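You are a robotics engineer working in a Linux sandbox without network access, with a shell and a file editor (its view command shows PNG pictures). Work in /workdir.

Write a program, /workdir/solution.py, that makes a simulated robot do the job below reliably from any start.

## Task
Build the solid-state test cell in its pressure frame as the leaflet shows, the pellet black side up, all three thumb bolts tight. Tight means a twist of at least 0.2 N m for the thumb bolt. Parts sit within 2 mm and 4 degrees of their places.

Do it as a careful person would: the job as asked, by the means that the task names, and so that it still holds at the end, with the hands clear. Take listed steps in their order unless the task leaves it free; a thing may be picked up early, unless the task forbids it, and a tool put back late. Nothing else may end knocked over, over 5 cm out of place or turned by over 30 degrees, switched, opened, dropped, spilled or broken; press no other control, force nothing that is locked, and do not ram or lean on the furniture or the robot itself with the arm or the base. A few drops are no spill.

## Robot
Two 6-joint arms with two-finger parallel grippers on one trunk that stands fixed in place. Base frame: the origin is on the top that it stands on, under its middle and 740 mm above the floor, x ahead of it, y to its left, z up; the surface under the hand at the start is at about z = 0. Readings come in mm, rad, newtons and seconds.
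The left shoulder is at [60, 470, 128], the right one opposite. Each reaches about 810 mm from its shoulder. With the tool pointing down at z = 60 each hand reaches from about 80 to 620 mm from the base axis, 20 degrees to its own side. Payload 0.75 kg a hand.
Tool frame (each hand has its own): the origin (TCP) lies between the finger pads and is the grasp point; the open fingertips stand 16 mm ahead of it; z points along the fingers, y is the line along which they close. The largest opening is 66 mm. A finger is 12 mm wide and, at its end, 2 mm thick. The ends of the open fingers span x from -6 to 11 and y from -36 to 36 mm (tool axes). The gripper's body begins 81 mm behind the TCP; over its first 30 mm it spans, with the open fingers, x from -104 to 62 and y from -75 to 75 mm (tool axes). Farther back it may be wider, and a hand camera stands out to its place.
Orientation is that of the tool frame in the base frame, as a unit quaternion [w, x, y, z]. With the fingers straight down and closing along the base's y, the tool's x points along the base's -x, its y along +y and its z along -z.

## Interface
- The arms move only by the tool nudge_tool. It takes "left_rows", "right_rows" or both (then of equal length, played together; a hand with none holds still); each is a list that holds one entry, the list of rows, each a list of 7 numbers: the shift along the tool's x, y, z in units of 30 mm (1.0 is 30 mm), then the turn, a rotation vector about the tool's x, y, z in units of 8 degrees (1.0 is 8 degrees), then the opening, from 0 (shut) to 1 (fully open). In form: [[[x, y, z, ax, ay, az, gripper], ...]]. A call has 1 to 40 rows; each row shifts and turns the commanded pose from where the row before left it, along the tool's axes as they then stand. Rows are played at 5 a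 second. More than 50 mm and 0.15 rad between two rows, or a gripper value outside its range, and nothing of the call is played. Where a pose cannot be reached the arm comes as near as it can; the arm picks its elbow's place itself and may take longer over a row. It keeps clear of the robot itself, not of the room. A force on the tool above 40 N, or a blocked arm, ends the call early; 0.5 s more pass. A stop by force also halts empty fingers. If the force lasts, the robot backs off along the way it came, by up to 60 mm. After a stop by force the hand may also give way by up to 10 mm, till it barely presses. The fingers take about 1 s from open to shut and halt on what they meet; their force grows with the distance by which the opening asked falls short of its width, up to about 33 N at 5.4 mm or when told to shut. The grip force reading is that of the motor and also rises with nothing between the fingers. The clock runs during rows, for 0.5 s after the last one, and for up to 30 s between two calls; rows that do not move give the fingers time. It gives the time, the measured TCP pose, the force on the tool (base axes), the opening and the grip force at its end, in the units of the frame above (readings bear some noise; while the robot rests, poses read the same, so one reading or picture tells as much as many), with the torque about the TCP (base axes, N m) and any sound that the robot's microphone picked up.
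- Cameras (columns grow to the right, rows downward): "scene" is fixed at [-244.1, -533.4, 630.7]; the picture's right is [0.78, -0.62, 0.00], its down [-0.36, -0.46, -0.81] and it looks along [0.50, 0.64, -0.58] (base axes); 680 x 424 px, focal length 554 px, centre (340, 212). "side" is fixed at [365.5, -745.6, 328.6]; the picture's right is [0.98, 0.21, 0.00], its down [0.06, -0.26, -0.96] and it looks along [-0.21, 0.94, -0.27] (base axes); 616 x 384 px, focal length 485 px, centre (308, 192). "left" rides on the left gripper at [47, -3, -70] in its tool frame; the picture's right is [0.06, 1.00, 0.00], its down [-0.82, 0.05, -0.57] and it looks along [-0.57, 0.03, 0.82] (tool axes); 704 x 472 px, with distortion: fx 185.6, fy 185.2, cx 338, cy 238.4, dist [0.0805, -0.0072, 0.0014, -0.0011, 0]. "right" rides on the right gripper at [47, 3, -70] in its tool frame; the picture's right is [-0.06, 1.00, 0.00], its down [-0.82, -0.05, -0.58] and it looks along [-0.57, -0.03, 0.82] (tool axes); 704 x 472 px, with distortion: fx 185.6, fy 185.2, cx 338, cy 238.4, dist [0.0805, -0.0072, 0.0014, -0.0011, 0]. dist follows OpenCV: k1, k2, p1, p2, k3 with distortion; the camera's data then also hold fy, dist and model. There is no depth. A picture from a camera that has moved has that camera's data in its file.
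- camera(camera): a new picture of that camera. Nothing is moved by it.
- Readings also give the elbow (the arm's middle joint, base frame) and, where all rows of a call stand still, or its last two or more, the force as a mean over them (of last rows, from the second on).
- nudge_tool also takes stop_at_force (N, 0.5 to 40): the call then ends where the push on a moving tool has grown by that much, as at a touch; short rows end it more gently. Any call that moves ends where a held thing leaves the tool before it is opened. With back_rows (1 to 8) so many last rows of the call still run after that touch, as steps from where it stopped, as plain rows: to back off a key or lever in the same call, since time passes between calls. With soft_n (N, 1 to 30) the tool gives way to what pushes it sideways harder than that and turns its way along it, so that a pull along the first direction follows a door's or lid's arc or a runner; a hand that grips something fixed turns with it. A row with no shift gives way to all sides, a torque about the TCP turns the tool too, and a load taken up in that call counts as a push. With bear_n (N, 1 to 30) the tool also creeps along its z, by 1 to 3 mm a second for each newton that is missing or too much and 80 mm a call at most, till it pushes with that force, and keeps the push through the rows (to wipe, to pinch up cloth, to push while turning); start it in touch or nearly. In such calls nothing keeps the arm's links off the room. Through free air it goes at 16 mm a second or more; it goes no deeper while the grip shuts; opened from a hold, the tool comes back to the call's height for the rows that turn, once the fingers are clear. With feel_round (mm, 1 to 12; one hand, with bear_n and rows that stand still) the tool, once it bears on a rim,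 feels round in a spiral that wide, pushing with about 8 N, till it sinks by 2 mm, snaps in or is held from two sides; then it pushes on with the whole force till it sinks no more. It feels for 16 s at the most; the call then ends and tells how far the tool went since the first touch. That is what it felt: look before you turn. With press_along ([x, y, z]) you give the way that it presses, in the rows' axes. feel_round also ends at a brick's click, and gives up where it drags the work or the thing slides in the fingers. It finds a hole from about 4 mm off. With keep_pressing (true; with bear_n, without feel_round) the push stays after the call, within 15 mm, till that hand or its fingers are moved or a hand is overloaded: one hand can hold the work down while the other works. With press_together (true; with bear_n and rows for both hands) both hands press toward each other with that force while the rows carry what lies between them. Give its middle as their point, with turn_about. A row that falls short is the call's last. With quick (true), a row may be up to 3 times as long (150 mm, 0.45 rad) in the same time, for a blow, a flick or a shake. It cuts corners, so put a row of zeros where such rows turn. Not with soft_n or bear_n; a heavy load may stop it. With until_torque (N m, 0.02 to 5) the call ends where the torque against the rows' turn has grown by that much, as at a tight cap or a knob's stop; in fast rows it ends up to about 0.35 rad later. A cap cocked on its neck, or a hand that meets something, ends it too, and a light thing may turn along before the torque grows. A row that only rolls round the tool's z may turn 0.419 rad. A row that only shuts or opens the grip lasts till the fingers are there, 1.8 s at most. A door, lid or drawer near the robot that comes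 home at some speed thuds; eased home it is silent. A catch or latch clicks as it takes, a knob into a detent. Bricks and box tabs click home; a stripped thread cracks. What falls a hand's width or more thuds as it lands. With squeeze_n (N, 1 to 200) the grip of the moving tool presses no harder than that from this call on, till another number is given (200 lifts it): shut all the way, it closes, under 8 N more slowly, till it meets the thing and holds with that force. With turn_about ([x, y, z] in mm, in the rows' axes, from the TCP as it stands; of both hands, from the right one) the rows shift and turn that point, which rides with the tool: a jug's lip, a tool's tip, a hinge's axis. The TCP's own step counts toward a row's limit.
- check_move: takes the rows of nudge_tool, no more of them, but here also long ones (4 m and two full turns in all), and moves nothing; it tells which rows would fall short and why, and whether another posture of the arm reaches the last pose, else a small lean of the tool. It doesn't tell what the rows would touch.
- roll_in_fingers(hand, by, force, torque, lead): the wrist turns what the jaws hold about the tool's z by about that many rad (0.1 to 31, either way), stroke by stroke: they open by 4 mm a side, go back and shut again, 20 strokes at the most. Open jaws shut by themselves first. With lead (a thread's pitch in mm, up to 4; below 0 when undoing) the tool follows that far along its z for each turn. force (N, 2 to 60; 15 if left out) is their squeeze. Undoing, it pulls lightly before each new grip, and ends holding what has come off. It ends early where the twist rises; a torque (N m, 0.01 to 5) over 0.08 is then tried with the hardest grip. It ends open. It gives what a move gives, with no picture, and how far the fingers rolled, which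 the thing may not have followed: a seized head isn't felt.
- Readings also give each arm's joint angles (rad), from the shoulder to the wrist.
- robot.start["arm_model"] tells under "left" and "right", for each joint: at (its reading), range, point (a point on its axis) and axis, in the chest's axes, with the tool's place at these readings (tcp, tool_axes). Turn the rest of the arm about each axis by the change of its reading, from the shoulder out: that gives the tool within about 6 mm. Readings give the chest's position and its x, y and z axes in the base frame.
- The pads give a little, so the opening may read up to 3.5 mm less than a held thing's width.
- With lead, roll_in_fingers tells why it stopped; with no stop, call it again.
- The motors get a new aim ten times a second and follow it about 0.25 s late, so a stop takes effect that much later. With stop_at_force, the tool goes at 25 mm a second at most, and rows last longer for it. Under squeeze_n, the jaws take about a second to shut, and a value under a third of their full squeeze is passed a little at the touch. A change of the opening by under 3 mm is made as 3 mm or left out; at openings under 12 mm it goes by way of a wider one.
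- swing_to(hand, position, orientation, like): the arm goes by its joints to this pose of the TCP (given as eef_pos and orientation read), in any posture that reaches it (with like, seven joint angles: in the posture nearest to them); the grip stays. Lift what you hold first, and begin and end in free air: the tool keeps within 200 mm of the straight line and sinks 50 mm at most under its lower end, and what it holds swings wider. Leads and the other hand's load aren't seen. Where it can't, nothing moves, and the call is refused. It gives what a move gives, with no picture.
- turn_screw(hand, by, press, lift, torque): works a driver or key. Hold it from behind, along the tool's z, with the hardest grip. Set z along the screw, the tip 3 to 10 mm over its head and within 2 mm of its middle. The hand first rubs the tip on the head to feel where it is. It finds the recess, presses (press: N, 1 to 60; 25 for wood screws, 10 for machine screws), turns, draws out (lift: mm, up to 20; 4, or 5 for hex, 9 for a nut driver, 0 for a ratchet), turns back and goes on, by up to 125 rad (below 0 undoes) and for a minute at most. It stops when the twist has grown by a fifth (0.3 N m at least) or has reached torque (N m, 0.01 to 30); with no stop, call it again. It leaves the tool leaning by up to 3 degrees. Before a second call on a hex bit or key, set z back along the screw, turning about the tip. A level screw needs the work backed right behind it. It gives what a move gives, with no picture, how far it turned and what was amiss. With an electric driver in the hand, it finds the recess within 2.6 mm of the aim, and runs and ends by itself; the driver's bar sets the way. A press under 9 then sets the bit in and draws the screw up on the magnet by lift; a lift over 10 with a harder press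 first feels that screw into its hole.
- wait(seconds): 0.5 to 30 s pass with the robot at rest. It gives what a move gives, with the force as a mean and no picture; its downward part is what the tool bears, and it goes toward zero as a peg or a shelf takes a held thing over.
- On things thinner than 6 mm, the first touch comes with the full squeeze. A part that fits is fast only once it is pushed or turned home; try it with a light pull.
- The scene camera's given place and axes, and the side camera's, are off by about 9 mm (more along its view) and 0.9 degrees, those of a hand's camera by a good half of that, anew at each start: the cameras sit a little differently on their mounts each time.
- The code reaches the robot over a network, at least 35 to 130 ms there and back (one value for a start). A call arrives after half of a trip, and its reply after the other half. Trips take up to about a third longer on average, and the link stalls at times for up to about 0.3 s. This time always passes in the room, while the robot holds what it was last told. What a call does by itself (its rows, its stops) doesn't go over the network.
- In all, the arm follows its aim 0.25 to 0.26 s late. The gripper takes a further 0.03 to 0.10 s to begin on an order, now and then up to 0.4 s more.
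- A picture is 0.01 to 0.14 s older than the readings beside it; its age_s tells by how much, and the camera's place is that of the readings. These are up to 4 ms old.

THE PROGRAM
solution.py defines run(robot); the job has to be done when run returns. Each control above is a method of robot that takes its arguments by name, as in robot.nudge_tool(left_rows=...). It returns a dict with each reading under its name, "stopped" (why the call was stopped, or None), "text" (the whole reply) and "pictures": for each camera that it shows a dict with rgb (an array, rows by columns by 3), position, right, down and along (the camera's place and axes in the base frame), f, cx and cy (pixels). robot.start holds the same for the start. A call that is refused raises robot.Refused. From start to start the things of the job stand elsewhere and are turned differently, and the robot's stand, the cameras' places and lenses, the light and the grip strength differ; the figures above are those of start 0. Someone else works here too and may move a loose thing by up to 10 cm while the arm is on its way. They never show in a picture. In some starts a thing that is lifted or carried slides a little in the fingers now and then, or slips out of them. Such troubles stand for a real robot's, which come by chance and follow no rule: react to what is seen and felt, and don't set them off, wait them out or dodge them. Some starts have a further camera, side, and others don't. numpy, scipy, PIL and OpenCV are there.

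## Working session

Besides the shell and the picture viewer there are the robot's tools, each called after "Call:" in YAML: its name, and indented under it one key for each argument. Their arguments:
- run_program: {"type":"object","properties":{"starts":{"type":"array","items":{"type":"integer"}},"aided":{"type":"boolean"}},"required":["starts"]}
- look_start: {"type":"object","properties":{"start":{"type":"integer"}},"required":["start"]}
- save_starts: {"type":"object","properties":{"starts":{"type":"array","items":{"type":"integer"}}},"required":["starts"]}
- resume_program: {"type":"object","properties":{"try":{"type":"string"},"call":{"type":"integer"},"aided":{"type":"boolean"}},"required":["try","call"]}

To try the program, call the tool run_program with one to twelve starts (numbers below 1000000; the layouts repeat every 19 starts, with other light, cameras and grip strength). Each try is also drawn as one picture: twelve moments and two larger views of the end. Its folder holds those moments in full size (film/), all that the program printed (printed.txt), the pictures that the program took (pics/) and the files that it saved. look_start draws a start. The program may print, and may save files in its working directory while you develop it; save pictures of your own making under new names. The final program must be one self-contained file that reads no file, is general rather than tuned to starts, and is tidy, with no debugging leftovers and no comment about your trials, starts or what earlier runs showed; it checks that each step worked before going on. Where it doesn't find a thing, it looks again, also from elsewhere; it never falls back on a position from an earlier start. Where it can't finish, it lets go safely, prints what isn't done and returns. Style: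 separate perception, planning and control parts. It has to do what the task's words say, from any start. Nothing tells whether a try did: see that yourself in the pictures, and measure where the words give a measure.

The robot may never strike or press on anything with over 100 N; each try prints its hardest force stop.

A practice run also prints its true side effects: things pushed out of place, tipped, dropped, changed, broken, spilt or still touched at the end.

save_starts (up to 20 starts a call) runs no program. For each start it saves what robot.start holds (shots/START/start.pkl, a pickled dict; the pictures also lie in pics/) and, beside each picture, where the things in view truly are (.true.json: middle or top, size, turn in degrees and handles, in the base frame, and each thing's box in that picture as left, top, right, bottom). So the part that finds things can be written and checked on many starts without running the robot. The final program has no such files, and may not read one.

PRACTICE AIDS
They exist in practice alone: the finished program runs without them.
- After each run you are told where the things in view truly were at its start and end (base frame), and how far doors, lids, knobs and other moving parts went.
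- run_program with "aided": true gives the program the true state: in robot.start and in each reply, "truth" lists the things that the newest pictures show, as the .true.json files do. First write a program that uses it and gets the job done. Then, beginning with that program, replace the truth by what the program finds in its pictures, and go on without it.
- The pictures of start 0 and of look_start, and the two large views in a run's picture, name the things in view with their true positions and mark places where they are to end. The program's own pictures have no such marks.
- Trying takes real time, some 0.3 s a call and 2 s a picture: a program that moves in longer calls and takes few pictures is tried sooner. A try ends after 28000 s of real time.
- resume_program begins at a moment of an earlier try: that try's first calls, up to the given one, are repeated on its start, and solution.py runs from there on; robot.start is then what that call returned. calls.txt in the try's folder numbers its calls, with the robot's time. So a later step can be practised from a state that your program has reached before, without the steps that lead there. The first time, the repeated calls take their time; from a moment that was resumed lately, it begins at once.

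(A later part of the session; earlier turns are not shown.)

```bash
cd /workdir; cat src/60_search.py
```

```text
# =====================================================================
# Perception: searching the table
# =====================================================================

TABLE = (np.array([-170.0, -640.0]), np.array([640.0, 640.0]))


def around(point, reach):
    return point[:2] - reach, point[:2] + reach


class Chart:
    """The edges that pictures show at one height, merged into a plan view, as vectors of twice their angle."""

    CELL = 2.0

    def __init__(self, pictures, height, region):
        self.corner = region[0]
        xs, ys = (np.arange(low, high, self.CELL) for low, high in zip(*region))
        grid = np.stack(np.meshgrid(xs, ys, [height], indexing="ij"), axis=-1)[:, :, 0]
        edges, weights = np.zeros(grid.shape[:2] + (2,), np.float32), np.zeros(grid.shape[:2], np.float32)
        for picture in pictures:
            pixels, sight = picture.project(grid), picture.camera.p - grid
            steepness = sight[..., 2] / np.linalg.norm(sight, axis=-1)
            weight = (picture.shows(pixels) * (steepness > 0.45) * steepness ** 3).astype(np.float32)
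            weight = cv2.erode(weight, np.ones((3, 3), np.uint8))
            plan = cv2.remap(cv2.GaussianBlur(picture.colours, (0, 0), 0.7), pixels.astype(np.float32), None, cv2.INTER_LINEAR)
            gx, gy = (cv2.Sobel(plan, -1, *order) / (4 * plan[:, :, :1] + 320) for order in ((0, 1), (1, 0)))
            double = np.dstack([(gx * gx - gy * gy).sum(axis=2), 2 * (gx * gy).sum(axis=2)])
            strength = np.sqrt(np.linalg.norm(double, axis=2))
            edges += unit(double) * (np.minimum(strength / 0.12, 1.0) * weight)[..., None]
            weights += weight
        self.edges = edges / np.maximum(weights, 0.15)[..., None]

    def places(self, curves, period):
        """The poses at which a flat outline, which repeats with this turn, lies best on the edges."""
        points, tangents = curves
        half = int(np.linalg.norm(points[:, :2], axis=1).max() / self.CELL) + 2
        padded = np.pad(self.edges, ((half, half), (half, half), (0, 0)))
        yaws = np.arange(0.0, period, 1.5 / half) if period else np.zeros(1)
        best, best_yaw = np.full(self.edges.shape[:2], -1.0), np.zeros(self.edges.shape[:2])
        for yaw in yaws:
            cells = np.round((points @ rot_z(yaw).T)[:, :2] / self.CELL).astype(int) + half
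            double = 2 * (np.arctan2(tangents[:, 1], tangents[:, 0]) + yaw) + np.pi
            stamp = np.zeros((2 * half + 1, 2 * half + 1, 2), np.float32)
            np.add.at(stamp, tuple(cells.T), np.c_[np.cos(double), np.sin(double)] / len(points))
            score = cv2.matchTemplate(padded, stamp, cv2.TM_CCORR)
            best_yaw[score > best], best = yaw, np.maximum(best, score)
        peaks = np.argwhere((best == cv2.dilate(best, np.ones((9, 9), np.uint8))) & (best > 0.12))
        kept = []
        for cell in sorted(map(tuple, peaks), key=lambda cell: -best[cell])[:600]:
            if len(kept) < 50 and all(apart(cell, other) > 0.4 * half for other in kept):
                kept.append(cell)
        return [Pose(at_height(self.corner + self.CELL * np.array(cell), 0.0), rot_z(best_yaw[cell])) for cell in kept]


def best_views(pictures, shape, pose, count, blockers=()):
    """The pictures that show most of a shape, largest."""
    def worth(picture):
        points, _ = visible_outline(picture, shape, pose, blockers)
        share = len(points) / len(shape.outline(pose.local(picture.camera.p))[0])
        sight = picture.camera.p - pose.p
        return (share > 0.4) * share ** 2 * sight[2] / (sight @ sight)

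    rated = sorted(((worth(picture), i) for i, picture in enumerate(pictures)), reverse=True)
    return [pictures[i] for value, i in rated[:count] if value > 0]


def examine(pictures, shape, pose, turn=0.001, slack=4.0, blockers=()):
    """Fits a shape that rests near a pose, in several pictures at once."""
    fits = [fit_pose(picture, shape, pose, [slack, slack, 1.0, 0.003, 0.003, turn], slack, blockers, tries=1)
            for picture in pictures]
    if not fits:
        return Fit(pose)
    changes, supports = np.array([pose.change_to(fit.pose) for fit in fits]), np.array([fit.support for fit in fits])
    change = np.average(changes, axis=0, weights=supports ** 3 + 1e-6) * [1, 1, 0, 0, 0, 1]
    agreed = supports * np.exp(-(np.linalg.norm(changes[:, :2] - change[:2], axis=1) / 6.0) ** 2)
    return Fit(pose.varied(change), float(np.sort(agreed)[-2:].mean()), max(fit.points for fit in fits))


@lru_cache(maxsize=40)
def table_colour(picture):
    grid = np.stack(np.meshgrid(np.arange(-60.0, 420, 12), np.arange(-400.0, 400, 12), [0.0]), axis=-1).reshape(-1, 3)
    pixels = picture.project(grid)
    colours = picture.rgb[tuple(pixels[picture.shows(pixels)][:, ::-1].round().astype(int).T)] + 1.0
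    if len(colours) < 20:
        return np.array([115.0, 130.0, 105.0])
    greenness = colours[:, 1] / colours[:, [0, 2]].max(axis=1) * (colours[:, 1] > 45)
    return np.median(colours[greenness >= np.median(greenness)], axis=0)


def tints(picture, points):
    """Lightness, redness and yellowness at each point, beside those of the table; and which points show."""
    pixels = picture.project(points)
    shown = picture.shows(pixels)
    columns, rows = (pixels * shown[:, None]).round().astype(int).T
    r, g, b = np.log((picture.rgb[rows, columns] + 8.0) / (table_colour(picture) + 8.0)).T
    return np.c_[(r + g + b) / 3, r - g, (r + g) / 2 - b], shown


def tint(pictures, points):
    found = [np.median(values[shown], axis=0) for values, shown in (tints(p, points) for p in pictures) if shown.any()]
    return np.median(found, axis=0) if found else np.full(3, 9.0)


def clutter(pictures, cloud):
    """The points of the table's top, away from all that is known, that most pictures show brighter or in another hue."""
    grid = np.array(list(product(np.arange(0.0, 500, 12), np.arange(-480.0, 481, 12), [0.0])))
    grid = grid[KDTree(cloud[:, :2]).query(grid[:, :2])[0] > 22.0]
    votes = np.zeros(len(grid))
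    for picture in pictures:
        values, shown = tints(picture, grid)
        odd = (values[:, 0] > 0.25) | (np.abs(values[:, 1:]) > [0.09, 0.16]).any(axis=1)
        votes += shown * unit(picture.camera.p - grid)[:, 2] ** 4 * np.where(odd, 1.0, -1.0)
    return grid[votes > 0]


class Look:
    """How a shape shows from above: its edge at one height, and the tint, with its spread, at some points."""

    def __init__(self, shape, level, period, probe, usual, spread):
        self.shape, self.level, self.period = shape, level, period
        self.probe, self.usual, self.spread = probe[0], np.array(usual), np.array(spread)
        self.edge = tuple(part[np.abs(shape.edges[0][:, 2] - level) < 1.0] for part in shape.edges)

    def likeness(self, pictures, pose):
        probe, spread = (self.shape.core, 1.5 * self.spread) if pose.fallen else (self.probe, self.spread)
        excess = np.abs(tint(pictures, pose.apply(probe)) - self.usual) / spread - 0.6
        return float(np.exp(-np.square(np.maximum(excess, 0.0)).sum()))


LOOKS = {look.shape: look for look in (
    Look(BASE, BASE_TOP, 90 * DEG, circle(30, BASE_TOP), (0.0, 0.1, -0.1), (3.0, 0.15, 0.25)),
    Look(LEAFLET, 4.0, 180 * DEG, segment((30, -190, 56), (30, 190, 56)), (0.3, 0.12, -0.04), (0.6, 0.1, 0.15)),
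    Look(RACK, 27.0, 180 * DEG, segment((-70, 0, 27), (70, 0, 27)), (-0.08, -0.02, -0.29), (0.4, 0.1, 0.15)),
    Look(TRAY, 14.0, 180 * DEG, segment((-85, 19, 14), (85, 19, 14)), (-0.03, -0.02, -0.29), (0.4, 0.1, 0.15)),
    Look(PLATE, PLATE_TOP, 120 * DEG, circle(24, PLATE_TOP), (-0.05, -0.14, -0.58), (0.5, 0.2, 0.3)),
    Look(CUP, 14.0, 0.0, circle(10, 11), (0.55, 0.1, -0.08), (0.4, 0.1, 0.15)),
    Look(CAP, 14.0, 0.0, circle(12, 14), (-0.55, 0.11, -0.11), (0.6, 0.1, 0.15)),
    Look(BODY, 38.0, 0.0, circle(13.4, 38), (0.17, 0.21, 0.22), (0.4, 0.1, 0.2)),
    Look(BRASS_PISTON, 23.5, 0.0, circle(9, 24), (-0.2, 0.3, 1.0), (1.0, 0.25, 0.6)),
    Look(JACKET, 24.0, 0.0, circle(8, 22), (-0.7, 0.02, -0.02), (0.8, 0.12, 0.18)),
    Look(STEEL_PISTON, 12.0, 0.0, circle(12, 12), (0.0, 0.09, -0.1), (1.0, 0.1, 0.16)),
    Look(RING, 3.2, 0.0, circle(9, 4), (0.0, 0.8, 0.5), (0.9, 0.28, 0.5)),
    Look(PELLET, 6.2, 0.0, circle(3, 6), (-0.65, 0.13, -0.08), (0.6, 0.15, 0.2)),
    Look(SLEEVE, 91.0, 0.0, circle(5.2, 91), (0.5, 0.12, -0.05), (0.5, 0.12, 0.18)),
    Look(BOLT, 119.0, 0.0, circle(8, 119), (0.0, 0.09, -0.1), (1.2, 0.12, 0.2)))}


def recognise(pictures, shape, pose, solids, slack=4.0):
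    """Examines a shape near a pose, by its outline and its colour."""
    look = LOOKS[shape]
    blockers = [(other, place) for other, place in solids if apart(place.p, pose.p) < other.radius + 100]
    views = best_views(pictures, shape, pose, 3, blockers)
    fit = examine(views, shape, pose, 0.05 if look.period or pose.fallen else 0.001, slack, blockers)
    fit.support *= look.likeness(views, fit.pose)
    return fit


def floor_under(point, solids):
    return max([place.p[2] + shape.height for shape, place in solids
                if shape.distance(place.local(point)[None, :2])[0] < 4.0], default=0.0)


def search(pictures, shape, region, solids, floor=0.0):
    """The best sighting of a shape that stands upright on the table, or on a known solid of this height."""
    look = LOOKS[shape]
    free = [pose.shifted(UP * floor) for pose in Chart(pictures, floor + look.level, region).places(look.edge, look.period)
            if abs(floor_under(pose.p, solids) - floor) < 0.6]
    return best_of(recognise(pictures, shape, pose, solids) for pose in free[:6])


def search_fallen(pictures, shape, region, solids, floor):
    """The best sighting of a round part that lies on its side or on its head."""
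    poses = []
    for rest in shape.rests:
        middle = rest.apply(UP * shape.height / 2)
        points, tangents = shape.outline(rest.local(middle + 1000.0 * UP))
        edge = rest.apply(points) - middle, tangents @ rest.R.T
        places = Chart(pictures, floor + middle[2], region).places(edge, 360 * DEG)
        poses += [place.shifted(UP * floor) @ rest for place in places if abs(floor_under(place.p, solids) - floor) < 0.6][:6]
    return best_of(recognise(pictures, shape, pose, solids) for pose in poses)


def best_of(fits):
    return max(fits, key=lambda fit: fit.support, default=Fit(None))


def orient(pictures, pose, period, marks):
    """Of the turns that leave an outline the same, the one at which its marks (shape, place on it) show."""
    def worth(turned):
        places = [(shape, turned @ Pose(place)) for shape, place in marks]
        return sum(examine(best_views(pictures, *mark, 3), *mark, slack=2.5).support for mark in places)

    return max((Pose(pose.p, pose.R @ rot_z(turn)) for turn in np.arange(0.0, 2 * np.pi - 0.01, period)), key=worth)


def search_leaflet(pictures, solids):
    """The foot of the leaflet is a long bright edge; its sides tell where along that line it stands."""
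    look, fits = LOOKS[LEAFLET], []
    for foot in Chart(pictures, look.level, TABLE).places(look.edge, look.period)[:20]:
        foot = Pose(foot.p, foot.R @ rot_z(np.pi if foot.R[:, 0] @ foot.p < 0 else 0.0))
        if len(fits) < 9 and look.likeness(best_views(pictures, LEAFLET, foot, 3), foot) > 0.5:
            fits += [recognise(pictures, LEAFLET, foot @ Pose([0, along, 0]), solids, 25.0) for along in (0, -45, 45)]
    return best_of(fits)


def spot_base(pictures):
    """Sightings (picture, fit) of the base that agree, in pictures whose poses may be some degrees off."""
    found = []
    for picture in pictures:
        chart = Chart([picture], BASE_TOP, around(picture.camera.p, 280.0))
        for pose in chart.places(joined([BASE.edges, RECESS.edges]), 90 * DEG)[:2]:
            fit = fit_pose(picture, BASE, pose, [15.0] * 3 + [0.06] * 3, 8.0, tries=2)
            recess = fit_pose(picture, RECESS, fit.pose, [0.8] * 3 + [0.001] * 3)
            if fit.support > 0.75 and fit.points > 90 and recess.support > 0.6 and fit.pose.tilt < 12 * DEG:
                found.append((picture, fit))
    groups = [[(picture, fit) for picture, fit in found if apart(fit.pose.p, other.pose.p) < 70] for _, other in found]
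    group = max(groups, key=lambda group: sum(fit.support ** 4 * fit.points for _, fit in group), default=[])
    for _, fit in group:
        turn = fit.pose.yaw - group[0][1].pose.yaw
        fit.pose = Pose(fit.pose.p, fit.pose.R @ rot_z(wrap(turn, 90 * DEG) - turn))
    return group


def tool_doubt(tool, spreads):
    """Covariance of a pose, from spreads along and about the axes of a tool."""
    turn = np.kron(np.eye(2), tool.R)
    return turn @ np.diag(np.square(spreads)) @ turn.T


def see_loose(picture, thing, place, world, search, height_doubt):
    """Fits a part that rests near a place."""
    shape, slack = thing.kind.shape, max(3.0, 0.7 * search)
    doubt = [slack, slack, height_doubt, 0.001, 0.001, 0.08 if shape is PLATE or place.fallen else 0.001]
    return fit_pose(picture, shape, place, doubt, search, world.blockers(place.p, [thing]))


def pivoted(tool, pose, angle):
    """A held part's pose after it has swung between the pads."""
    pivot, turn = tool.apply(PINCH), rotation(tool.R[:, 1] * angle)
    return Pose(pivot + turn @ (pose.p - pivot), turn @ pose.R)


def see_held(picture, hold, world):
    """Fits the part in the fingers, which may have slid or pivoted between the pads."""
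    shape, expected = hold.kind.shape, picture.tool @ hold.anchor
    blockers, spin = world.blockers(expected.p, [hold.thing]), 0.02 if shape is PLATE else 0.012
    fit = fit_pose(picture, shape, expected, tool_doubt(picture.tool, [1.0, 0.8, 0.7, 0.012, 0.012, spin]), 3.0, blockers)
    if fit.support < hold.support - 0.12:
        slide = 0.4 if hold.kind.thin else 3.0
        doubt = tool_doubt(picture.tool, [slide, 1.0, slide, 0.02, 0.08, spin])
        starts = [pivoted(picture.tool, expected.shifted(-UP * sunk * slide), angle)
                  for sunk in (0.0, 2.0, 4.0) for angle in (0.0, -0.1, 0.1)]
        slid = best_of(fit_pose(picture, shape, start, doubt, 2.0 * slide, blockers) for start in starts)
        fit = slid if slid.support > fit.support + 0.1 else fit
    return fit


def shows_ring(picture, pose):
    return LOOKS[RING].likeness([picture], pose) > 0.5


def shows_pellet(picture, top):
    """The bore ends in plain black at this point. Empty, it shows its brown wall or the bright piston."""
    sight = top - picture.camera.p
    beyond = np.clip(22.0 * np.hypot(sight[0], sight[1]) / -sight[2] - 1.5, 0.0, 4.2)
    lightness, _, yellowness = tint([picture], circle(1.0, top[2], top + beyond * unit(at_height(sight, 0.0)))[0])
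    rim = circle(13.4, Kinds.body.seat + BODY.height, top)[0]
    return lightness < tint([picture], rim)[0] - 0.95 and yellowness < 0.025


def shank_contrast(picture, bolt, angles):
    """How much a held bolt's shank stands out from what lies beside it, where its end would be at these swings."""
    poses = [pivoted(picture.tool, picture.tool @ bolt, angle) for angle in angles]
    ends = picture.project(np.array([pose.apply(2.7 * unit(pose.local(picture.camera.p) * [1, 1, 0])) for pose in poses]))
    pose = picture.tool @ bolt
    tip, further, beside = picture.project(np.array([pose.p, pose.apply(15.0 * UP), pose.p + 3.0 * picture.tool.R[:, 1]]))
    along, half = unit(tip - further), np.linalg.norm(beside - tip)
    sides = np.r_[-half - 3, -half - 2, np.linspace(-0.7, 0.7, 7) * half, half + 2, half + 3]
    grid = tip + ((ends - tip) @ along)[:, None, None] * along + sides[:, None] * along[::-1] * [1, -1]
    strip = cv2.remap(picture.colours, grid.astype(np.float32), None, cv2.INTER_LINEAR)
    left = strip[:, :2].mean(axis=1, keepdims=True)
    inside, across = strip[:, 2:-2] - left, strip[:, -2:].mean(axis=1, keepdims=True) - left
    share = np.clip((inside * across).sum(axis=2, keepdims=True) / (np.square(across).sum(axis=2, keepdims=True) + 1e-6), 0, 1)
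    contrast = np.sqrt(np.square(inside - share * across).sum(axis=2).mean(axis=1))
    return np.minimum(contrast / (0.5 * strip[:, :, 0].mean(axis=1) + 40), 0.25)


def see_bolt_tip(pictures, bolt):
    """A held bolt's pose in the tool's frame, swung so that it ends where the pictures show its tip."""
    angles, ramp = np.arange(-11.0, 11.1, 0.25) * DEG, np.linspace(0.3, 1.0, 12)
    contrast = np.mean([shank_contrast(picture, bolt, angles) for picture in pictures], axis=0)
    drop = np.correlate(contrast, np.r_[ramp, 0.0, -ramp[::-1]], "valid") / ramp.sum()
    angles = angles[len(ramp):-len(ramp)]
    best = np.argmax(drop * np.exp(-(angles / (10 * DEG)) ** 2))
    return pivoted(Pose(CENTRE), bolt, angles[best]) if drop[best] > 0.06 else bolt


def in_front(picture, world, point, hold, without):
    """What may hide things near a point, the held part included."""
    if hold is None:
        return world.blockers(point, without)
    return world.blockers(point, without + [hold.thing]) + [(hold.kind.shape, picture.tool @ hold.pose)]


def see_base(picture, world, hold=None):
    """The base as it lies in this picture, or None where it is hidden. Raises Missing where it has gone."""
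    blockers = in_front(picture, world, world.base.p, hold, [BASE])
    doubt = reading_doubt(picture, world.base.p, 1.5, 0.003) + np.diag(np.square([0, 0, 0, 0, 0, 0.01]))
    fit = fit_pose(picture, BASE, world.base, doubt, 4.0, blockers)
    if fit.points > 30 and fit.support < 0.6:
        fit = fit_pose(picture, BASE, world.base, doubt + np.diag(np.square([8, 8, 0, 0, 0, 0.08])), 15.0, blockers)
    if fit.points > 60 and fit.support < 0.4:
        raise Missing(BASE)
    return fit.pose if fit.points > 30 and fit.support > 0.6 else None


@lru_cache
def joint_shape(first, second=None):
    return first.shape if second is None else first.shape.under(second.shape, second.seat - first.seat)


def see_fitted(picture, things, expected, world, hold, slack):
    """Fits a part that sits in the frame, or two that sit in one another."""
    shape = joint_shape(*(thing.kind for thing in things))
    doubt = [slack, slack, 0.3 * slack, 0.003 * slack, 0.003 * slack, 0.015 if shape is PLATE else 0.001]
    return fit_pose(picture, shape, expected, doubt, 1.0 + slack, in_front(picture, world, expected.p, hold, things))
```

```bash
cd /workdir; cat src/85_scout.py; cat tmp/a2.py; cat dev/replay.py
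```

```text
# =====================================================================
# Control: looking for things
# =====================================================================

SURE = 0.5          # a search has found its thing from this support on


def make_room(arms, working=None):
    """Parks every arm but the working one."""
    for arm in arms:
        if arm is not working and np.linalg.norm(arm.tool.p - arm.planner.parking.p) > 60:
            arm.travel(arm.planner.parking)


class Scout:
    """Moves the hand cameras about, and keeps the world and the arms' calibrations up to date."""

    def __init__(self, arms, world):
        self.arms, self.world, self.taken = arms, world, []

    def visit(self, arm, tools):
        make_room(self.arms, arm)
        if arm.hold is None and arm.grip < OPEN:
            arm.set_fingers(OPEN)
        pictures = []
        for tool in tools:
            if arm.planner.route(arm.tool, tool, arm.opening, arm.hold) is not None:
                arm.travel(tool)
                pictures.append(arm.look())
        return pictures

    def survey(self):
        """Finds everything on the table, and the arms' errors."""
        for arm in self.arms:
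            self.see_fingers(arm)
        for round_ in range(3):
            for arm in self.arms:
                self.taken += [(arm.calibration, picture) for picture in self.visit(arm, arm.planner.overview(round_))]
            self.take_stock()
            if len(self.world.things) == len(LEAFLET_STEPS) and LEAFLET in self.world.fixtures:
                break
        if self.world.base is None or RACK not in self.world.fixtures:
            raise Trouble("the frame's base or the rack can't be found")
        for arm in reversed(self.arms):
            self.taken += [(arm.calibration, picture) for picture in self.visit(arm, arm.planner.base_views())]
        self.calibrate(8.0, 3.0)
        for thing in self.world.things:
            fit = recognise(self.pictures, thing.kind.shape, thing.pose, self.world.solids([thing]))
            thing.pose = fit.pose if fit.support > SURE else thing.pose
        self.world.clutter, self.taken = clutter(self.pictures, self.world.cloud()), []

    @property
    def pictures(self):
        return [picture for _, picture in self.taken]

    def see_fingers(self, arm):
        for opening in (40.0, OPEN):
            arm.set_fingers(opening)
            picture = arm.look()
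            fit = find_fingertips(picture)
            if fit.support > 0.6:
                arm.calibration.note_fingers(picture, fit)
        calibrate([arm.calibration], Pose(CENTRE))

    def calibrate(self, *searches):
        """Sights the base anew in all pictures, ever more narrowly, and fits the arms' errors to that."""
        for reach in searches:
            for arm in self.arms:
                arm.calibration.base_sightings = []
            blockers = self.world.blockers(self.world.base.p, [BASE])
            for calibration, picture in self.taken:
                fit = fit_pose(picture, BASE, self.world.base, [0.6 * reach] * 3 + [0.015 + 0.0015 * reach] * 3, reach, blockers)
                if fit.support > 0.7 and fit.support * fit.points > 60:
                    calibration.note_base(picture, fit)
            self.solve()

    def solve(self):
        self.world.move_base(calibrate([arm.calibration for arm in self.arms], self.world.base))
        for calibration, picture in self.taken:
            picture.tool, picture.mount = calibration.tool(picture.angles), calibration.mount
            picture.mask_fingers()

    def take_stock(self):
        world, pictures = self.world, self.pictures
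        if world.base is None:
            for picture, fit in spot_base(pictures):
                self.taken[pictures.index(picture)][0].note_base(picture, fit)
                world.move_base(fit.pose)
            if world.base is None:
                return
            self.solve()
        self.calibrate(35.0, 15.0, 5.0)
        world.move_base(orient(pictures, world.base, 90 * DEG, [(SOCKET, place) for place in BOLT_PLACES]))
        for holder, contents in CONTENTS.items():
            fit = Fit(None) if holder in world.fixtures else search(pictures, holder, TABLE, world.solids())
            if fit.support > SURE:
                pose = orient(pictures, fit.pose, 180 * DEG, [(kind.shape, place) for kind, place in contents])
                world.fixtures[holder] = pose
                world.things += [Thing(kind, pose @ Pose(place), holder) for kind, place in contents]
        fit = search_leaflet(pictures, world.solids([LEAFLET]))
        if fit.support > SURE:
            world.fixtures[LEAFLET] = fit.pose
        for kind in LOOSE:
            if not any(thing.kind is kind for thing in world.things):
                fit = search(pictures, kind.shape, TABLE, world.solids())
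                if fit.support > SURE:
                    world.things.append(Thing(kind, fit.pose))

    def look_round(self, point, distance, count):
        """Pictures of the place round a point, by the arm that has the better views."""
        arms = [arm for arm in self.arms if arm.hold is not None] or self.arms
        views = [(arm, arm.planner.viewpoints(point, distance, count, OPEN, arm.hold)) for arm in arms]
        arm, tools = max(views, key=lambda view: len(view[1]) - apart(view[0].tool.p, point) / 1000)
        return self.visit(arm, tools)

    def search_rounds(self, point):
        """Ever more pictures and wider regions round a point."""
        pictures = self.look_round(at_height(point, 20.0), 230.0, 3)
        yield pictures, around(point, 150.0)
        for round_ in range(2):
            for arm in self.arms:
                pictures = pictures + self.visit(arm, arm.planner.overview(round_))
            yield pictures, TABLE

    def find_base(self):
        world = self.world
        for pictures, region in self.search_rounds(world.base.p):
            fit = search(pictures, BASE, region, world.solids([BASE] + [thing for thing in world.things if thing.fitted]))
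            if fit.support > SURE:
                world.move_base(Pose(fit.pose.p, rot_z(world.base.yaw + wrap(fit.pose.yaw - world.base.yaw, 90 * DEG))))
                return
        raise Trouble("the base can't be found again")

    def find(self, thing, near):
        """Looks for a part that was moved or has fallen, first near a point."""
        for pictures, region in self.search_rounds(near):
            if thing.holder is not None:
                self.follow_holder(pictures, thing.holder, region)
            if self.locate(pictures, thing, region):
                return
        raise Trouble("the %s can't be found" % thing.kind.name)

    def follow_holder(self, pictures, holder, region):
        world, before = self.world, self.world.fixtures[holder]
        fit = search(pictures, holder, region, world.solids([holder] + [t for t in world.things if t.holder is holder]))
        if fit.support > SURE and apart(fit.pose.p, before.p) > 5.0:
            world.move_holder(holder, Pose(fit.pose.p, rot_z(before.yaw + wrap(fit.pose.yaw - before.yaw, 180 * DEG))))

    def locate(self, pictures, thing, region):
        """Where the part was before, else standing elsewhere, else fallen over; each has to show clearly better."""
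        shape, solids = thing.kind.shape, self.world.solids([thing])
        floors = {0.0} | {float(round(pose.p[2] + other.height)) for other, pose in solids
                          if isinstance(other, Slab) or apart(pose.p, self.world.base.p) < 5}
        best = before = recognise(pictures, shape, thing.pose, solids)
        for method in (search,) if thing.kind.thin else (search, search_fallen):
            if best.support < 0.85:
                fit = best_of(method(pictures, shape, region, solids, floor) for floor in floors)
                best = fit if fit.support > best.support + 0.1 * (best.support > SURE) else best
        if best.support > SURE:
            thing.pose, thing.holder = best.pose, thing.holder if best is before else None
        return best.support > SURE
exec(open('/workdir/dev/replay.py').read())
run='027_start86'; j=job_at(run,85); w=j.world; th=w.unfitted(Kinds.brass_piston)[0]; shape=th.kind.shape
P=list(run_pictures(run,lambda e:e['n'] in(84,85,86))); solids=w.solids([th]); print(w.fixtures[LEAFLET].p,w.fixtures[LEAFLET].yaw/DEG)
region=around(np.array([493,212.]),150.)
for rest in shape.rests:
    middle = rest.apply(UP * shape.height / 2)
    points, tangents = shape.outline(rest.local(middle + 1000.0 * UP))
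    edge = rest.apply(points) - middle, tangents @ rest.R.T
    places = Chart(P, middle[2], region).places(edge, 360 * DEG)
    print(rest.tilt/DEG,[(p.p[:2].tolist(),round(p.yaw/DEG),floor_under(p.p,solids)) for p in places[:6]])
    for p in places[:2]:
        pose=p@rest; f=recognise(P,shape,pose,solids); print(f.support,LOOKS[shape].likeness(P,f.pose),examine(P,shape,pose,.05).support,f.pose.p)
# job_at(run, n): a Job with the world and calibration of a logged moment
exec(open('/workdir/dev/an45.py').read().split("if __name__")[0]); import time
def job_at(run,n=-1):
    L,M=pickle.load(open(f'/workdir/runs/{run}/log.pkl','rb')); e=L[n-1 if n>0 else n]; s=int(run.split('start')[1])
    class R: start=pickle.load(open(f'/workdir/shots/{s if s<38 else s%19}/start.pkl','rb'))
    j=Job(R); w=j.world; o=world_of(e); w.base,w.things,w.fixtures=o.base,o.things,o.fixtures
    for h,c in CONTENTS.items():
        for t in w.things:
            if any(t.kind is k and np.linalg.norm(t.pose.p-w.fixtures[h].apply(np.array(p)))<12 for k,p in c): t.holder=h
    for a in j.arms: a.calibration.values[:]=[m for m in M if m[1]==a.side][-1][11]
    return j
```

```bash
cd /workdir; cat src/10_geometry.py src/30_picture.py src/40_shapes.py
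```

```text
from contextlib import contextmanager
from dataclasses import dataclass, replace
from functools import cached_property, lru_cache
from itertools import chain, islice, product, takewhile

import cv2
import numpy as np
from scipy.optimize import least_squares
from scipy.spatial import ConvexHull, KDTree
from scipy.spatial.transform import Rotation

DEG = np.pi / 180
UP = np.array([0.0, 0.0, 1.0])


# =====================================================================
# Geometry
# =====================================================================

def rotation(vector):
    return cv2.Rodrigues(np.asarray(vector, float))[0]


def rotation_vector(matrix):
    return Rotation.from_matrix(matrix).as_rotvec()


def rot_z(angle):
    c, s = np.cos(angle), np.sin(angle)
    return np.array([[c, -s, 0.0], [s, c, 0.0], [0.0, 0.0, 1.0]])


def rot_y(angle):
    c, s = np.cos(angle), np.sin(angle)
    return np.array([[c, 0.0, s], [0.0, 1.0, 0.0], [-s, 0.0, c]])


def wrap(angle, period=2 * np.pi):
    return (angle + period / 2) % period - period / 2


def heading(angle):
    return np.array([np.cos(angle), np.sin(angle), 0.0])


def unit(vectors):
    return vectors / (np.linalg.norm(vectors, axis=-1, keepdims=True) + 1e-12)


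def turn_between(a, b):
    """The shortest turn that takes one direction to another."""
    axis = np.cross(a, b)
    return rotation(unit(axis) * np.arctan2(np.linalg.norm(axis), a @ b))


def at_height(point, z):
    return np.array([point[0], point[1], z], float)


def apart(a, b):
    """Distance in plan view."""
    return float(np.hypot(a[0] - b[0], a[1] - b[1]))


def tool_axes(yaw, lean=0.0):
    """The tool pointing down, its camera side facing away from yaw, its tips leaning toward yaw."""
    return rot_z(yaw) @ rot_y(np.pi - lean)


class Pose:
    """A rigid placement: position p and axes R (as columns)."""

    def __init__(self, p, R=None):
        self.p = np.array(p, float)
        self.R = np.eye(3) if R is None else R

    def __matmul__(self, other):
        return Pose(self.p + self.R @ other.p, self.R @ other.R)

    def inverse(self):
        return Pose(-self.R.T @ self.p, self.R.T)

    def apply(self, points):
        return np.asarray(points, float) @ self.R.T + self.p

    def local(self, points):
        return (np.asarray(points, float) - self.p) @ self.R

    def shifted(self, shift):
        return Pose(self.p + shift, self.R)

    def varied(self, change):
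        """Shifted by change[:3] and turned in place by change[3:], both in the outer axes."""
        return Pose(self.p + change[:3], rotation(change[3:]) @ self.R)

    def change_to(self, other):
        return np.r_[other.p - self.p, rotation_vector(other.R @ self.R.T)]

    @property
    def yaw(self):
        return float(np.arctan2(-self.R[0, 1], self.R[1, 1]))

    @property
    def tilt(self):
        return float(np.arccos(np.clip(self.R[2, 2], -1.0, 1.0)))

    @property
    def fallen(self):
        return self.tilt > 20 * DEG


def settled(pose, z=None):
    """The same pose standing upright, at another height if one is given."""
    return Pose(at_height(pose.p, pose.p[2] if z is None else z), rot_z(pose.yaw))


# =====================================================================
# Perception: pictures and the fitting of outlines
# =====================================================================

EDGE_COLOURS = np.array([[0.333, 0.333, 0.333], [-1.6, 1.6, 0.0], [0.6, 0.6, -1.2]], np.float32)

# Corners of the finger on the +y side, from its pad's plane, in tool axes.
FINGER_HULL = np.array([[-1.8, 0.0, 16.0], [7.3, 0.0, 16.0], [8.0, 1.3, 16.0], [-22.0, 5.5, -42.0], [22.0, 5.5, -42.0],
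                        [-22.0, 30.0, -42.0], [22.0, 30.0, -42.0], [-22.0, 7.0, -66.0], [22.0, 7.0, -66.0],
                        [-22.0, 30.0, -66.0], [22.0, 30.0, -66.0]])


def camera_pose(data):
    axes = np.array([data["right"], data["down"], data["along"]], float).T
    return Pose(data["position"], Rotation.from_matrix(axes).as_matrix())


class Picture:
    """A hand camera's picture, with the best known pose of the tool and of the camera on it."""

    def __init__(self, data, angles, tool, mount, opening):
        self.rgb = data["rgb"]
        self.size = np.array(self.rgb.shape[1::-1])
        self.focal = np.array([data["f"], data["fy"]], float)
        self.centre = np.array([data["cx"], data["cy"]], float)
        self.distortion = np.array(data["dist"], float)
        self.angles, self.tool, self.mount, self.opening = angles, tool, mount, opening
        self.masked = np.zeros(self.rgb.shape[:2], np.uint8)

    @property
    @lru_cache(maxsize=5)
    def colours(self):
        """Lightness and two colour differences, smoothed against the grain."""
        colours = cv2.transform(self.rgb.astype(np.float32), EDGE_COLOURS)
        return cv2.merge([cv2.GaussianBlur(plane, (0, 0), blur) for plane, blur in zip(cv2.split(colours), (0.5, 0.9, 0.9))])

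    @property
    def camera(self):
        return self.tool @ self.mount

    def pixels(self, local):
        """Pixels of points given in the camera's axes; far outside for points out of view."""
        flat = local[..., :2] / np.maximum(local[..., 2:], 1e-3)
        x, y = flat[..., :1], flat[..., 1:]
        r2 = np.minimum(x * x + y * y, 6.0)
        k1, k2, p1, p2, _ = self.distortion
        skew = np.concatenate([2 * p1 * x * y + p2 * (r2 + 2 * x * x), p1 * (r2 + 2 * y * y) + 2 * p2 * x * y], -1)
        bent = flat * (1 + k1 * r2 + k2 * r2 * r2) + np.where(r2 < 6.0, skew, 0.0)
        return np.clip(bent * self.focal + self.centre, -5000, 5000)

    def project(self, points):
        return self.pixels(self.camera.local(points))

    def mask_fingers(self):
        self.masked[:] = 0
        for side in (1, -1):
            corners = (FINGER_HULL + [0, self.opening / 2, 0]) * [1, side, 1]
            share = np.linspace(0, 1, 7)[:, None, None, None]
            local = self.mount.local((corners[:, None] * share + corners[None] * (1 - share)).reshape(-1, 3))
            outline = self.pixels(local[local[:, 2] > 5]).astype(np.int32)
            cv2.fillConvexPoly(self.masked, cv2.convexHull(outline), 1)
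        self.masked = cv2.dilate(self.masked, np.ones((5, 5), np.uint8))

    def shows(self, pixels):
        inside = np.all((pixels > 3) & (pixels < self.size - 4), axis=-1)
        index = np.where(inside[..., None], pixels + 0.5, 0).astype(int)
        return inside & (self.masked[index[..., 1], index[..., 0]] == 0)

    def normals(self, points, tangents):
        pixels = self.project(points)
        return pixels, unit(self.project(points + 0.1 * tangents) - pixels)[..., ::-1] * [1, -1]

    def nearest_edges(self, pixels, normals, reach):
        """For each pixel, the offset along its normal to a strong edge nearby, and that edge's worth."""
        steps = np.arange(-reach - 1, reach + 1.01, 0.5)
        line = pixels[:, None] + steps[None, :, None] * normals[:, None]
        profile = sum(cv2.remap(self.colours, (line + side * normals[:, None, ::-1] * [1, -1]).astype(np.float32),
                                None, cv2.INTER_CUBIC, borderMode=cv2.BORDER_REPLICATE) for side in (-1, 0, 1)) / 3
        slope = np.linalg.norm(profile[:, 2:] - profile[:, :-2], axis=2)
        slope /= 0.5 * profile[:, :, 0].mean(axis=1, keepdims=True) + 40
        before, here, after = slope[:, :-2], slope[:, 1:-1], slope[:, 2:]
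        offsets = steps[2:-2] + np.clip(0.25 * (before - after) / np.minimum(before - 2 * here + after, -1e-9), -1, 1)
        strength = np.where((here >= before) & (here > after), here, 0.0)
        best = (np.minimum(strength, 0.3) * np.exp(-(offsets / reach) ** 2)).argmax(axis=1)
        rows = np.arange(len(best))
        return offsets[rows, best], np.clip((strength[rows, best] - 0.03) / 0.08, 0, 1)

    def best_shifts(self, pixels, normals, reach, count=1):
        """The pixel shifts at which an outline lies best on the picture's edges."""
        low = np.maximum(pixels.min(axis=0).astype(int) - reach - 6, 0)
        high = np.minimum(pixels.max(axis=0).astype(int) + reach + 7, self.size)
        window = np.s_[low[1]:high[1], low[0]:high[0]]
        soft = cv2.GaussianBlur(self.colours[window], (0, 0), 0.9)
        scale = (self.masked[window] == 0)[:, :, None] / (4 * soft[:, :, :1] + 320)
        gx, gy = cv2.Sobel(soft, -1, 1, 0) * scale, cv2.Sobel(soft, -1, 0, 1) * scale
        xx, xy, yy = (np.pad((a * b).sum(axis=2), reach + 1) for a, b in ((gx, gx), (gx, gy), (gy, gy)))
        score = np.zeros((2 * reach + 1, 2 * reach + 1), np.float32)
        for (u, v), (nx, ny) in zip(np.round(pixels).astype(int) - low + 1, normals):
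            near = np.s_[v:v + 2 * reach + 1, u:u + 2 * reach + 1]
            across = np.abs(nx * nx * xx[near] + 2 * nx * ny * xy[near] + ny * ny * yy[near])
            along = np.abs(xx[near] + yy[near] - across)
            score += np.clip(np.sqrt(across) - np.sqrt(along), -0.02, 0.07)
        rows, columns = np.nonzero(score == cv2.dilate(score, np.ones((5, 5), np.uint8)))
        order = np.argsort(-score[rows, columns])[:count]
        return np.c_[columns[order], rows[order]] - reach


class Fit:
    """A pose found in a picture. support: the share of the expected outline that lies on edges."""

    def __init__(self, pose, support=0.0, points=0, information=None):
        self.pose, self.support, self.points, self.information = pose, support, points, information


def visible_outline(picture, shape, pose, blockers=()):
    eye = picture.camera.p
    points, tangents = shape.outline(pose.local(eye))
    points, tangents = pose.apply(points), tangents @ pose.R.T
    seen = picture.shows(picture.project(points))
    for other, place in blockers:
        seen &= ~other.hides(place.local(points), place.local(eye), -1.0)
    return points[seen], tangents[seen]


def refine_pose(picture, shape, start, expected, doubt, blockers, reaches):
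    """Draws an outline onto the nearby edges. doubt: covariance of the pose about the expected one."""
    pose, prior = start, np.linalg.inv(doubt)
    for reach in reaches:
        points, tangents = visible_outline(picture, shape, pose, blockers)
        if len(points) < 8:
            return Fit(pose)
        pixels, normals = picture.normals(points, tangents)
        offsets, worth = picture.nearest_edges(pixels, normals, reach)
        edges, own = pixels + normals * offsets[:, None], pose.local(points)
        slopes = np.stack([((picture.project(points + 0.1 * axis) - pixels) * normals).sum(axis=1) / 0.1
                           for axis in np.eye(3)], axis=1)
        jacobian = np.c_[slopes, np.cross(points - pose.p, slopes)]
        for round_ in range(4):
            errors = ((picture.project(pose.apply(own)) - edges) * normals).sum(axis=1)
            weights = worth / (1 + (errors / max(0.8, 0.6 * reach * 0.7 ** round_)) ** 2) ** 2 / 0.6 ** 2
            information = jacobian.T @ (jacobian * weights[:, None])
            pull = jacobian.T @ (weights * errors) + prior @ expected.change_to(pose)
            pose = pose.varied(-np.linalg.solve(information + prior, pull))
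    agreed = float((worth * np.exp(-(errors / 0.9) ** 4)).sum())
    return Fit(pose, agreed / len(points), len(points), information)


def fit_pose(picture, shape, expected, doubt, search=0.0, blockers=(), tries=3):
    """Finds a shape within about search mm of where it is expected."""
    doubt = np.diag(np.square(doubt)) if np.ndim(doubt) == 1 else doubt
    points, tangents = visible_outline(picture, shape, expected, blockers)
    if len(points) < 8:
        return Fit(expected)
    if not search:
        return refine_pose(picture, shape, expected, expected, doubt, blockers, (3, 2, 2))
    pixels, normals = picture.normals(points, tangents)
    middle = points.mean(axis=0)
    slopes = np.array([picture.project(middle + axis) - picture.project(middle) for axis in np.eye(3)]).T
    spread = doubt[:3, :3] @ slopes.T @ np.linalg.inv(slopes @ doubt[:3, :3] @ slopes.T + 1e-3 * np.eye(2))
    reach = int(np.clip(search * np.abs(slopes).max(), 3, 60))
    shifts = list(picture.best_shifts(pixels, normals, reach, tries)) + [np.zeros(2)] * (tries > 2)
    fits = [refine_pose(picture, shape, expected.shifted(spread @ shift), expected, doubt, blockers,
                        (6, 4, 3, 2, 2) if shape.radius > 40 else (3, 2, 2)) for shift in shifts]
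    return max(fits, key=lambda fit: fit.support * min(1.0, fit.points / (0.7 * len(points))))


# =====================================================================
# Perception: shapes of the parts (mm; each stands on its origin)
# =====================================================================

def circle(radius, z, centre=(0.0, 0.0), spacing=2.0):
    count = max(16, int(2 * np.pi * radius / spacing))
    angles = np.arange(count) * 2 * np.pi / count
    out = np.c_[np.cos(angles), np.sin(angles), np.zeros(count)]
    return at_height(centre, z) + radius * out, np.cross(UP, out)


def segment(a, b, spacing=2.0):
    a, b = np.array(a, float), np.array(b, float)
    count = max(1, int(np.linalg.norm(b - a) / spacing))
    return a + (b - a) * ((np.arange(count) + 0.5) / count)[:, None], np.tile(unit(b - a), (count, 1))


def joined(curves):
    return np.vstack([c[0] for c in curves]), np.vstack([c[1] for c in curves])


def sight_lines(points, eye, low, high):
    """Ends of the stretch of each line of sight that runs between two heights, and whether there is one."""
    rise = eye[2] - points[:, 2]
    rise = np.where(np.abs(rise) < 1e-6, 1e-6, rise)
    shares = np.sort(np.clip((np.array([[low], [high]]) - points[:, 2]) / rise, 0, 1), axis=0)
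    first, last = (points[:, :2] + (eye - points)[:, :2] * share[:, None] for share in shares)
    return first, last, shares[1] > shares[0] + 1e-9


class Turned:
    """A round part made of tubes (inner radius, outer radius, bottom, top), with rims (radius, z) that show."""

    def __init__(self, tubes, rims, flanks=()):
        self.tubes, self.rims, self.flanks = tubes, rims, list(flanks)
        self.radius = max(tube[1] for tube in tubes)
        self.height = max(tube[3] for tube in tubes)
        self.edges = joined([circle(radius, z, spacing=min(2.0, radius / 5)) for radius, z in rims])

    def under(self, other, z):
        """This part together with another one on the same axis, whose underside is z higher."""
        return Turned(self.tubes + [(inner, outer, low + z, high + z) for inner, outer, low, high in other.tubes],
                      self.rims + [(radius, level + z) for radius, level in other.rims],
                      self.flanks + [(radius, low + z, high + z) for radius, low, high in other.flanks])

    def outline(self, eye):
        curves = [self.edges]
        for radius, low, high in self.flanks:
            if np.hypot(eye[0], eye[1]) > radius + 3:
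                half = np.arccos(radius / np.hypot(eye[0], eye[1]))
                for side in (half, -half):
                    foot = radius * heading(np.arctan2(eye[1], eye[0]) + side)
                    curves.append(segment(at_height(foot, low), at_height(foot, high), 2.5))
        points, tangents = joined(curves)
        seen = ~self.hides(points, eye, 0.7)
        return points[seen], tangents[seen]

    def distance(self, flat):
        return np.linalg.norm(flat, axis=1) - self.radius

    def hides(self, points, eye, slack):
        hidden = np.zeros(len(points), bool)
        for inner, outer, low, high in self.tubes:
            first, last, passes = sight_lines(points, eye, low + 0.1 * slack, high - 0.1 * slack)
            way = last - first
            share = np.clip(-(first * way).sum(axis=1) / ((way * way).sum(axis=1) + 1e-9), 0, 1)
            nearest = np.linalg.norm(first + way * share[:, None], axis=1)
            farthest = np.maximum(np.linalg.norm(first, axis=1), np.linalg.norm(last, axis=1))
            hidden |= passes & (nearest < outer - slack) & ((farthest > inner + slack) | (inner == 0))
        return hidden

    @cached_property
    def surface(self):
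        return np.vstack([circle(outer, z, spacing=5.0)[0] for _, outer, low, high in self.tubes
                          for z in np.linspace(low, high, int((high - low) / 8) + 2)])

    @cached_property
    def core(self):
        """Points inside the material."""
        return np.vstack([circle((inner + outer) / 2, z)[0] for inner, outer, low, high in self.tubes
                          for z in np.linspace(low, high, 5)[1:-1]])

    @cached_property
    def rests(self):
        """The poses, other than upright, in which it stays on a level top, with its middle over the origin."""
        inner, outer, low, high = np.transpose(self.tubes)
        centre = np.array([0.0, np.average((low + high) / 2, weights=(outer ** 2 - inner ** 2) * (high - low))])
        hull = ConvexHull(np.c_[np.r_[outer, outer, -outer, -outer], np.r_[low, high, low, high]])
        rests = [Pose(-offset * UP, rot_y(np.arctan2(abs(out), -up)))
                 for (out, up, offset), (a, b) in zip(hull.equations, hull.points[hull.simplices])
                 if (out > 0.1 or (up > 0.99 and len(self.tubes) > 1)) and 0 < (centre - a) @ (b - a) < (b - a) @ (b - a)]
        return sorted((rest.shifted(-at_height(rest.R[:, 2] * self.height / 2, 0.0)) for rest in rests), key=lambda rest: rest.tilt)


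class Slab:
    """A convex plate with rounded corners, known by the outline of its top and by marks on it."""

    rests = ()

    def __init__(self, corners, rounding, height, marks=(), knob=None):
        self.corners, self.rounding, self.height, self.knob = np.array(corners, float), rounding, height, knob
        self.radius = np.linalg.norm(self.corners, axis=1).max() + rounding
        ways = unit(np.roll(self.corners, -1, axis=0) - self.corners)
        self.outward = ways[:, ::-1] * [1, -1]
        curves = list(marks)
        for i, corner in enumerate(self.corners):
            out, before = self.outward[i], self.outward[i - 1]
            following = self.corners[(i + 1) % len(ways)]
            curves.append(segment(at_height(corner + rounding * out, height),
                                  at_height(following + rounding * out, height), 3.0))
            points, tangents = circle(rounding, height, corner, 3.0)
            arc = unit(points[:, :2] - corner) @ unit(out + before) > out @ unit(out + before)
            curves.append((points[arc], tangents[arc]))
        self.edges = joined(curves)

    def outline(self, eye):
        if self.knob is None:
            return self.edges
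        points, tangents = joined([self.edges, self.knob.outline(eye)])
        seen = ~self.knob.hides(points, eye, 0.7)
        return points[seen], tangents[seen]

    def distance(self, flat):
        """Plan-view distance of points from the plate's edge; negative inside."""
        from_corners = flat[:, None] - self.corners
        inside = (from_corners * self.outward).sum(axis=2).max(axis=1)
        ways = np.roll(self.corners, -1, axis=0) - self.corners
        share = np.clip((from_corners * ways).sum(axis=2) / (ways * ways).sum(axis=1), 0, 1)
        outside = np.linalg.norm(from_corners - share[:, :, None] * ways, axis=2).min(axis=1)
        return np.where(inside < 0, inside, outside) - self.rounding

    def hides(self, points, eye, slack):
        first, last, passes = sight_lines(points, eye, 0.0, self.height)
        hidden = passes & (np.minimum(self.distance(first), self.distance(last)) < -slack)
        return hidden if self.knob is None else hidden | self.knob.hides(points, eye, slack)

    @cached_property
    def surface(self):
        steps = np.arange(-self.radius, self.radius, 9.0)
        grid = np.stack(np.meshgrid(steps, steps, [self.height]), axis=-1).reshape(-1, 3)
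        parts = [self.edges[0][::2], self.edges[0][::2] * [1, 1, 0], grid[self.distance(grid[:, :2]) < 0]]
        return np.vstack(parts + ([] if self.knob is None else [self.knob.surface]))


class Easel:
    """A panel that leans back, toward +x, from a foot that runs along y, with a prop behind it."""

    def __init__(self, width, length, lean):
        self.half, self.foot = np.array([0.0, width / 2, 0.0]), np.array([0.0, 0.0, 4.0])
        self.slope, self.radius = length * np.array([np.sin(lean), 0.0, np.cos(lean)]), np.hypot(width / 2, length / 2)
        self.height = self.slope[2]
        corners = self.foot + np.array([-self.half, self.half, self.slope + self.half, self.slope - self.half])
        self.edges = joined([segment(a, b, 5.0) for a, b in zip(corners, np.roll(corners, -1, axis=0))])

    def outline(self, eye):
        return self.edges

    def distance(self, flat):
        return np.max([-flat[:, 0], flat[:, 0] - self.slope[0], np.abs(flat[:, 1]) - self.half[1]], axis=0)

    def hides(self, points, eye, slack):
        normal = np.cross(self.half, self.slope)
        share = ((self.foot - points) @ normal) / ((eye - points) @ normal + 1e-9)
        crossing = points + (eye - points) * share[:, None]
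        return (share > 0.02) & (share < 1) & (self.distance(crossing) < 0)

    @cached_property
    def surface(self):
        ups = [self.foot + share * self.slope for share in np.linspace(0, 1, 24)]
        rows = [segment(up - 1.04 * self.half, up + 1.04 * self.half, 12.0)[0] for up in ups]
        props = [segment(up + side * self.half, at_height(up + side * self.half, 0.0), 15.0)[0]
                 for up in ups[1::2] for side in (0.9, -0.9)]
        return np.vstack(rows + props)


def rectangle(length, width, rounding):
    x, y = length / 2 - rounding, width / 2 - rounding
    return [(x, -y), (x, y), (-x, y), (-x, -y)]


BOLT_PLACES = [45.0 * heading(angle * DEG) for angle in (90, 210, 330)]
BASE_TOP = 21.0
PLATE_TOP = 13.6

BASE = Slab(rectangle(124.0, 124.0, 8.0), 8.0, BASE_TOP)
RECESS = Turned([(0, 20.6, 0, BASE_TOP)], [(20.6, BASE_TOP)])
SOCKET = Turned([(0, 7.8, 0, BASE_TOP)], [(7.8, BASE_TOP)])
RACK = Slab(rectangle(152.0, 80.0, 3.0), 3.0, 27.0)
TRAY = Slab(rectangle(190.0, 50.0, 3.0), 3.0, 14.0)
LEAFLET = Easel(420.0, 300.0, 30.0 * DEG)
ARM_FOOT = Turned([(0, 105, 0, 12), (0, 70, 12, 120)], [(105, 12)])
MAST_FOOT = Turned([(0, 46, 0, 45)], [(46, 30)])
PLATE = Slab([place[:2] for place in BOLT_PLACES], 14.0, PLATE_TOP, [circle(5.2, PLATE_TOP, place) for place in BOLT_PLACES],
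             Turned([(0, 9, PLATE_TOP, 28)], [(9, 28)], [(9, PLATE_TOP, 28)]))
CUP = Turned([(0, 20, 0, 10), (16.5, 20, 10, 14)], [(20, 14), (16.5, 13.4), (20, 1)], [(20, 1, 14)])
STEEL_PISTON = Turned([(0, 16, 0, 12), (0, 6.45, 12, 38)], [(15.9, 12), (6.45, 38), (15.9, 0.7)], [(6.45, 14, 38)])
RING = Turned([(6.8, 11, 0, 4)], [(11.1, 3.2), (6.76, 3.3)])
BODY = Turned([(6.7, 20, 0, 6), (6.7, 15, 6, 35.5), (11.76, 15, 35.5, 38)],
              [(15.05, 37.8), (11.76, 37.9), (6.64, 35.5), (20.15, 5.7), (20.1, 0.7)], [(15, 6, 38)])
JACKET = Turned([(15.5, 20, 0, 24)], [(19.9, 23.8), (16, 24), (19.9, 0.5)], [(20, 0, 24)])
PELLET = Turned([(0, 6.5, 0, 6)], [(6.53, 6.2), (6.58, 2.3)])
BRASS_PISTON = Turned([(0, 6.5, 0, 12), (0, 16, 12, 24)], [(16.15, 23.3), (16.1, 12.1), (6.4, 0.3)],
                      [(16.1, 12, 23), (6.5, 1, 12)])
CAP = Turned([(0, 20, 0, 14)], [(20.1, 13.7), (20, 0.7)], [(20, 1, 14)])
SLEEVE = Turned([(3.3, 7, 0, 91)], [(7, 91), (3.3, 91), (7, 0.5)], [(7, 1, 91)])
BOLT = Turned([(0, 3, 0, 109), (0, 13, 109, 119)], [(13, 119), (13, 109)], [(2.9, 8, 100)])


class Fingertips:
    """The edges of both fingertips that the hand's own camera sees, in tool axes."""

    radius = 60.0
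    EDGES = np.array([[[15.5, 18.16, -22.0], [7.97, 1.32, 16.05]],
                      [[7.22, 0.19, 15.76], [-1.81, 0.07, 15.57]],
                      [[-1.74, 0.02, 15.98], [-15.53, 3.83, -22.0]]])

    def __init__(self, opening):
        self.opening = opening

    def outline(self, eye):
        curves = [segment(*((edge + [0, self.opening / 2, 0]) * [1, side, 1]), 1.0)
                  for edge in self.EDGES for side in (1, -1)]
        return joined([(points[1:-1], tangents[1:-1]) for points, tangents in curves])
```

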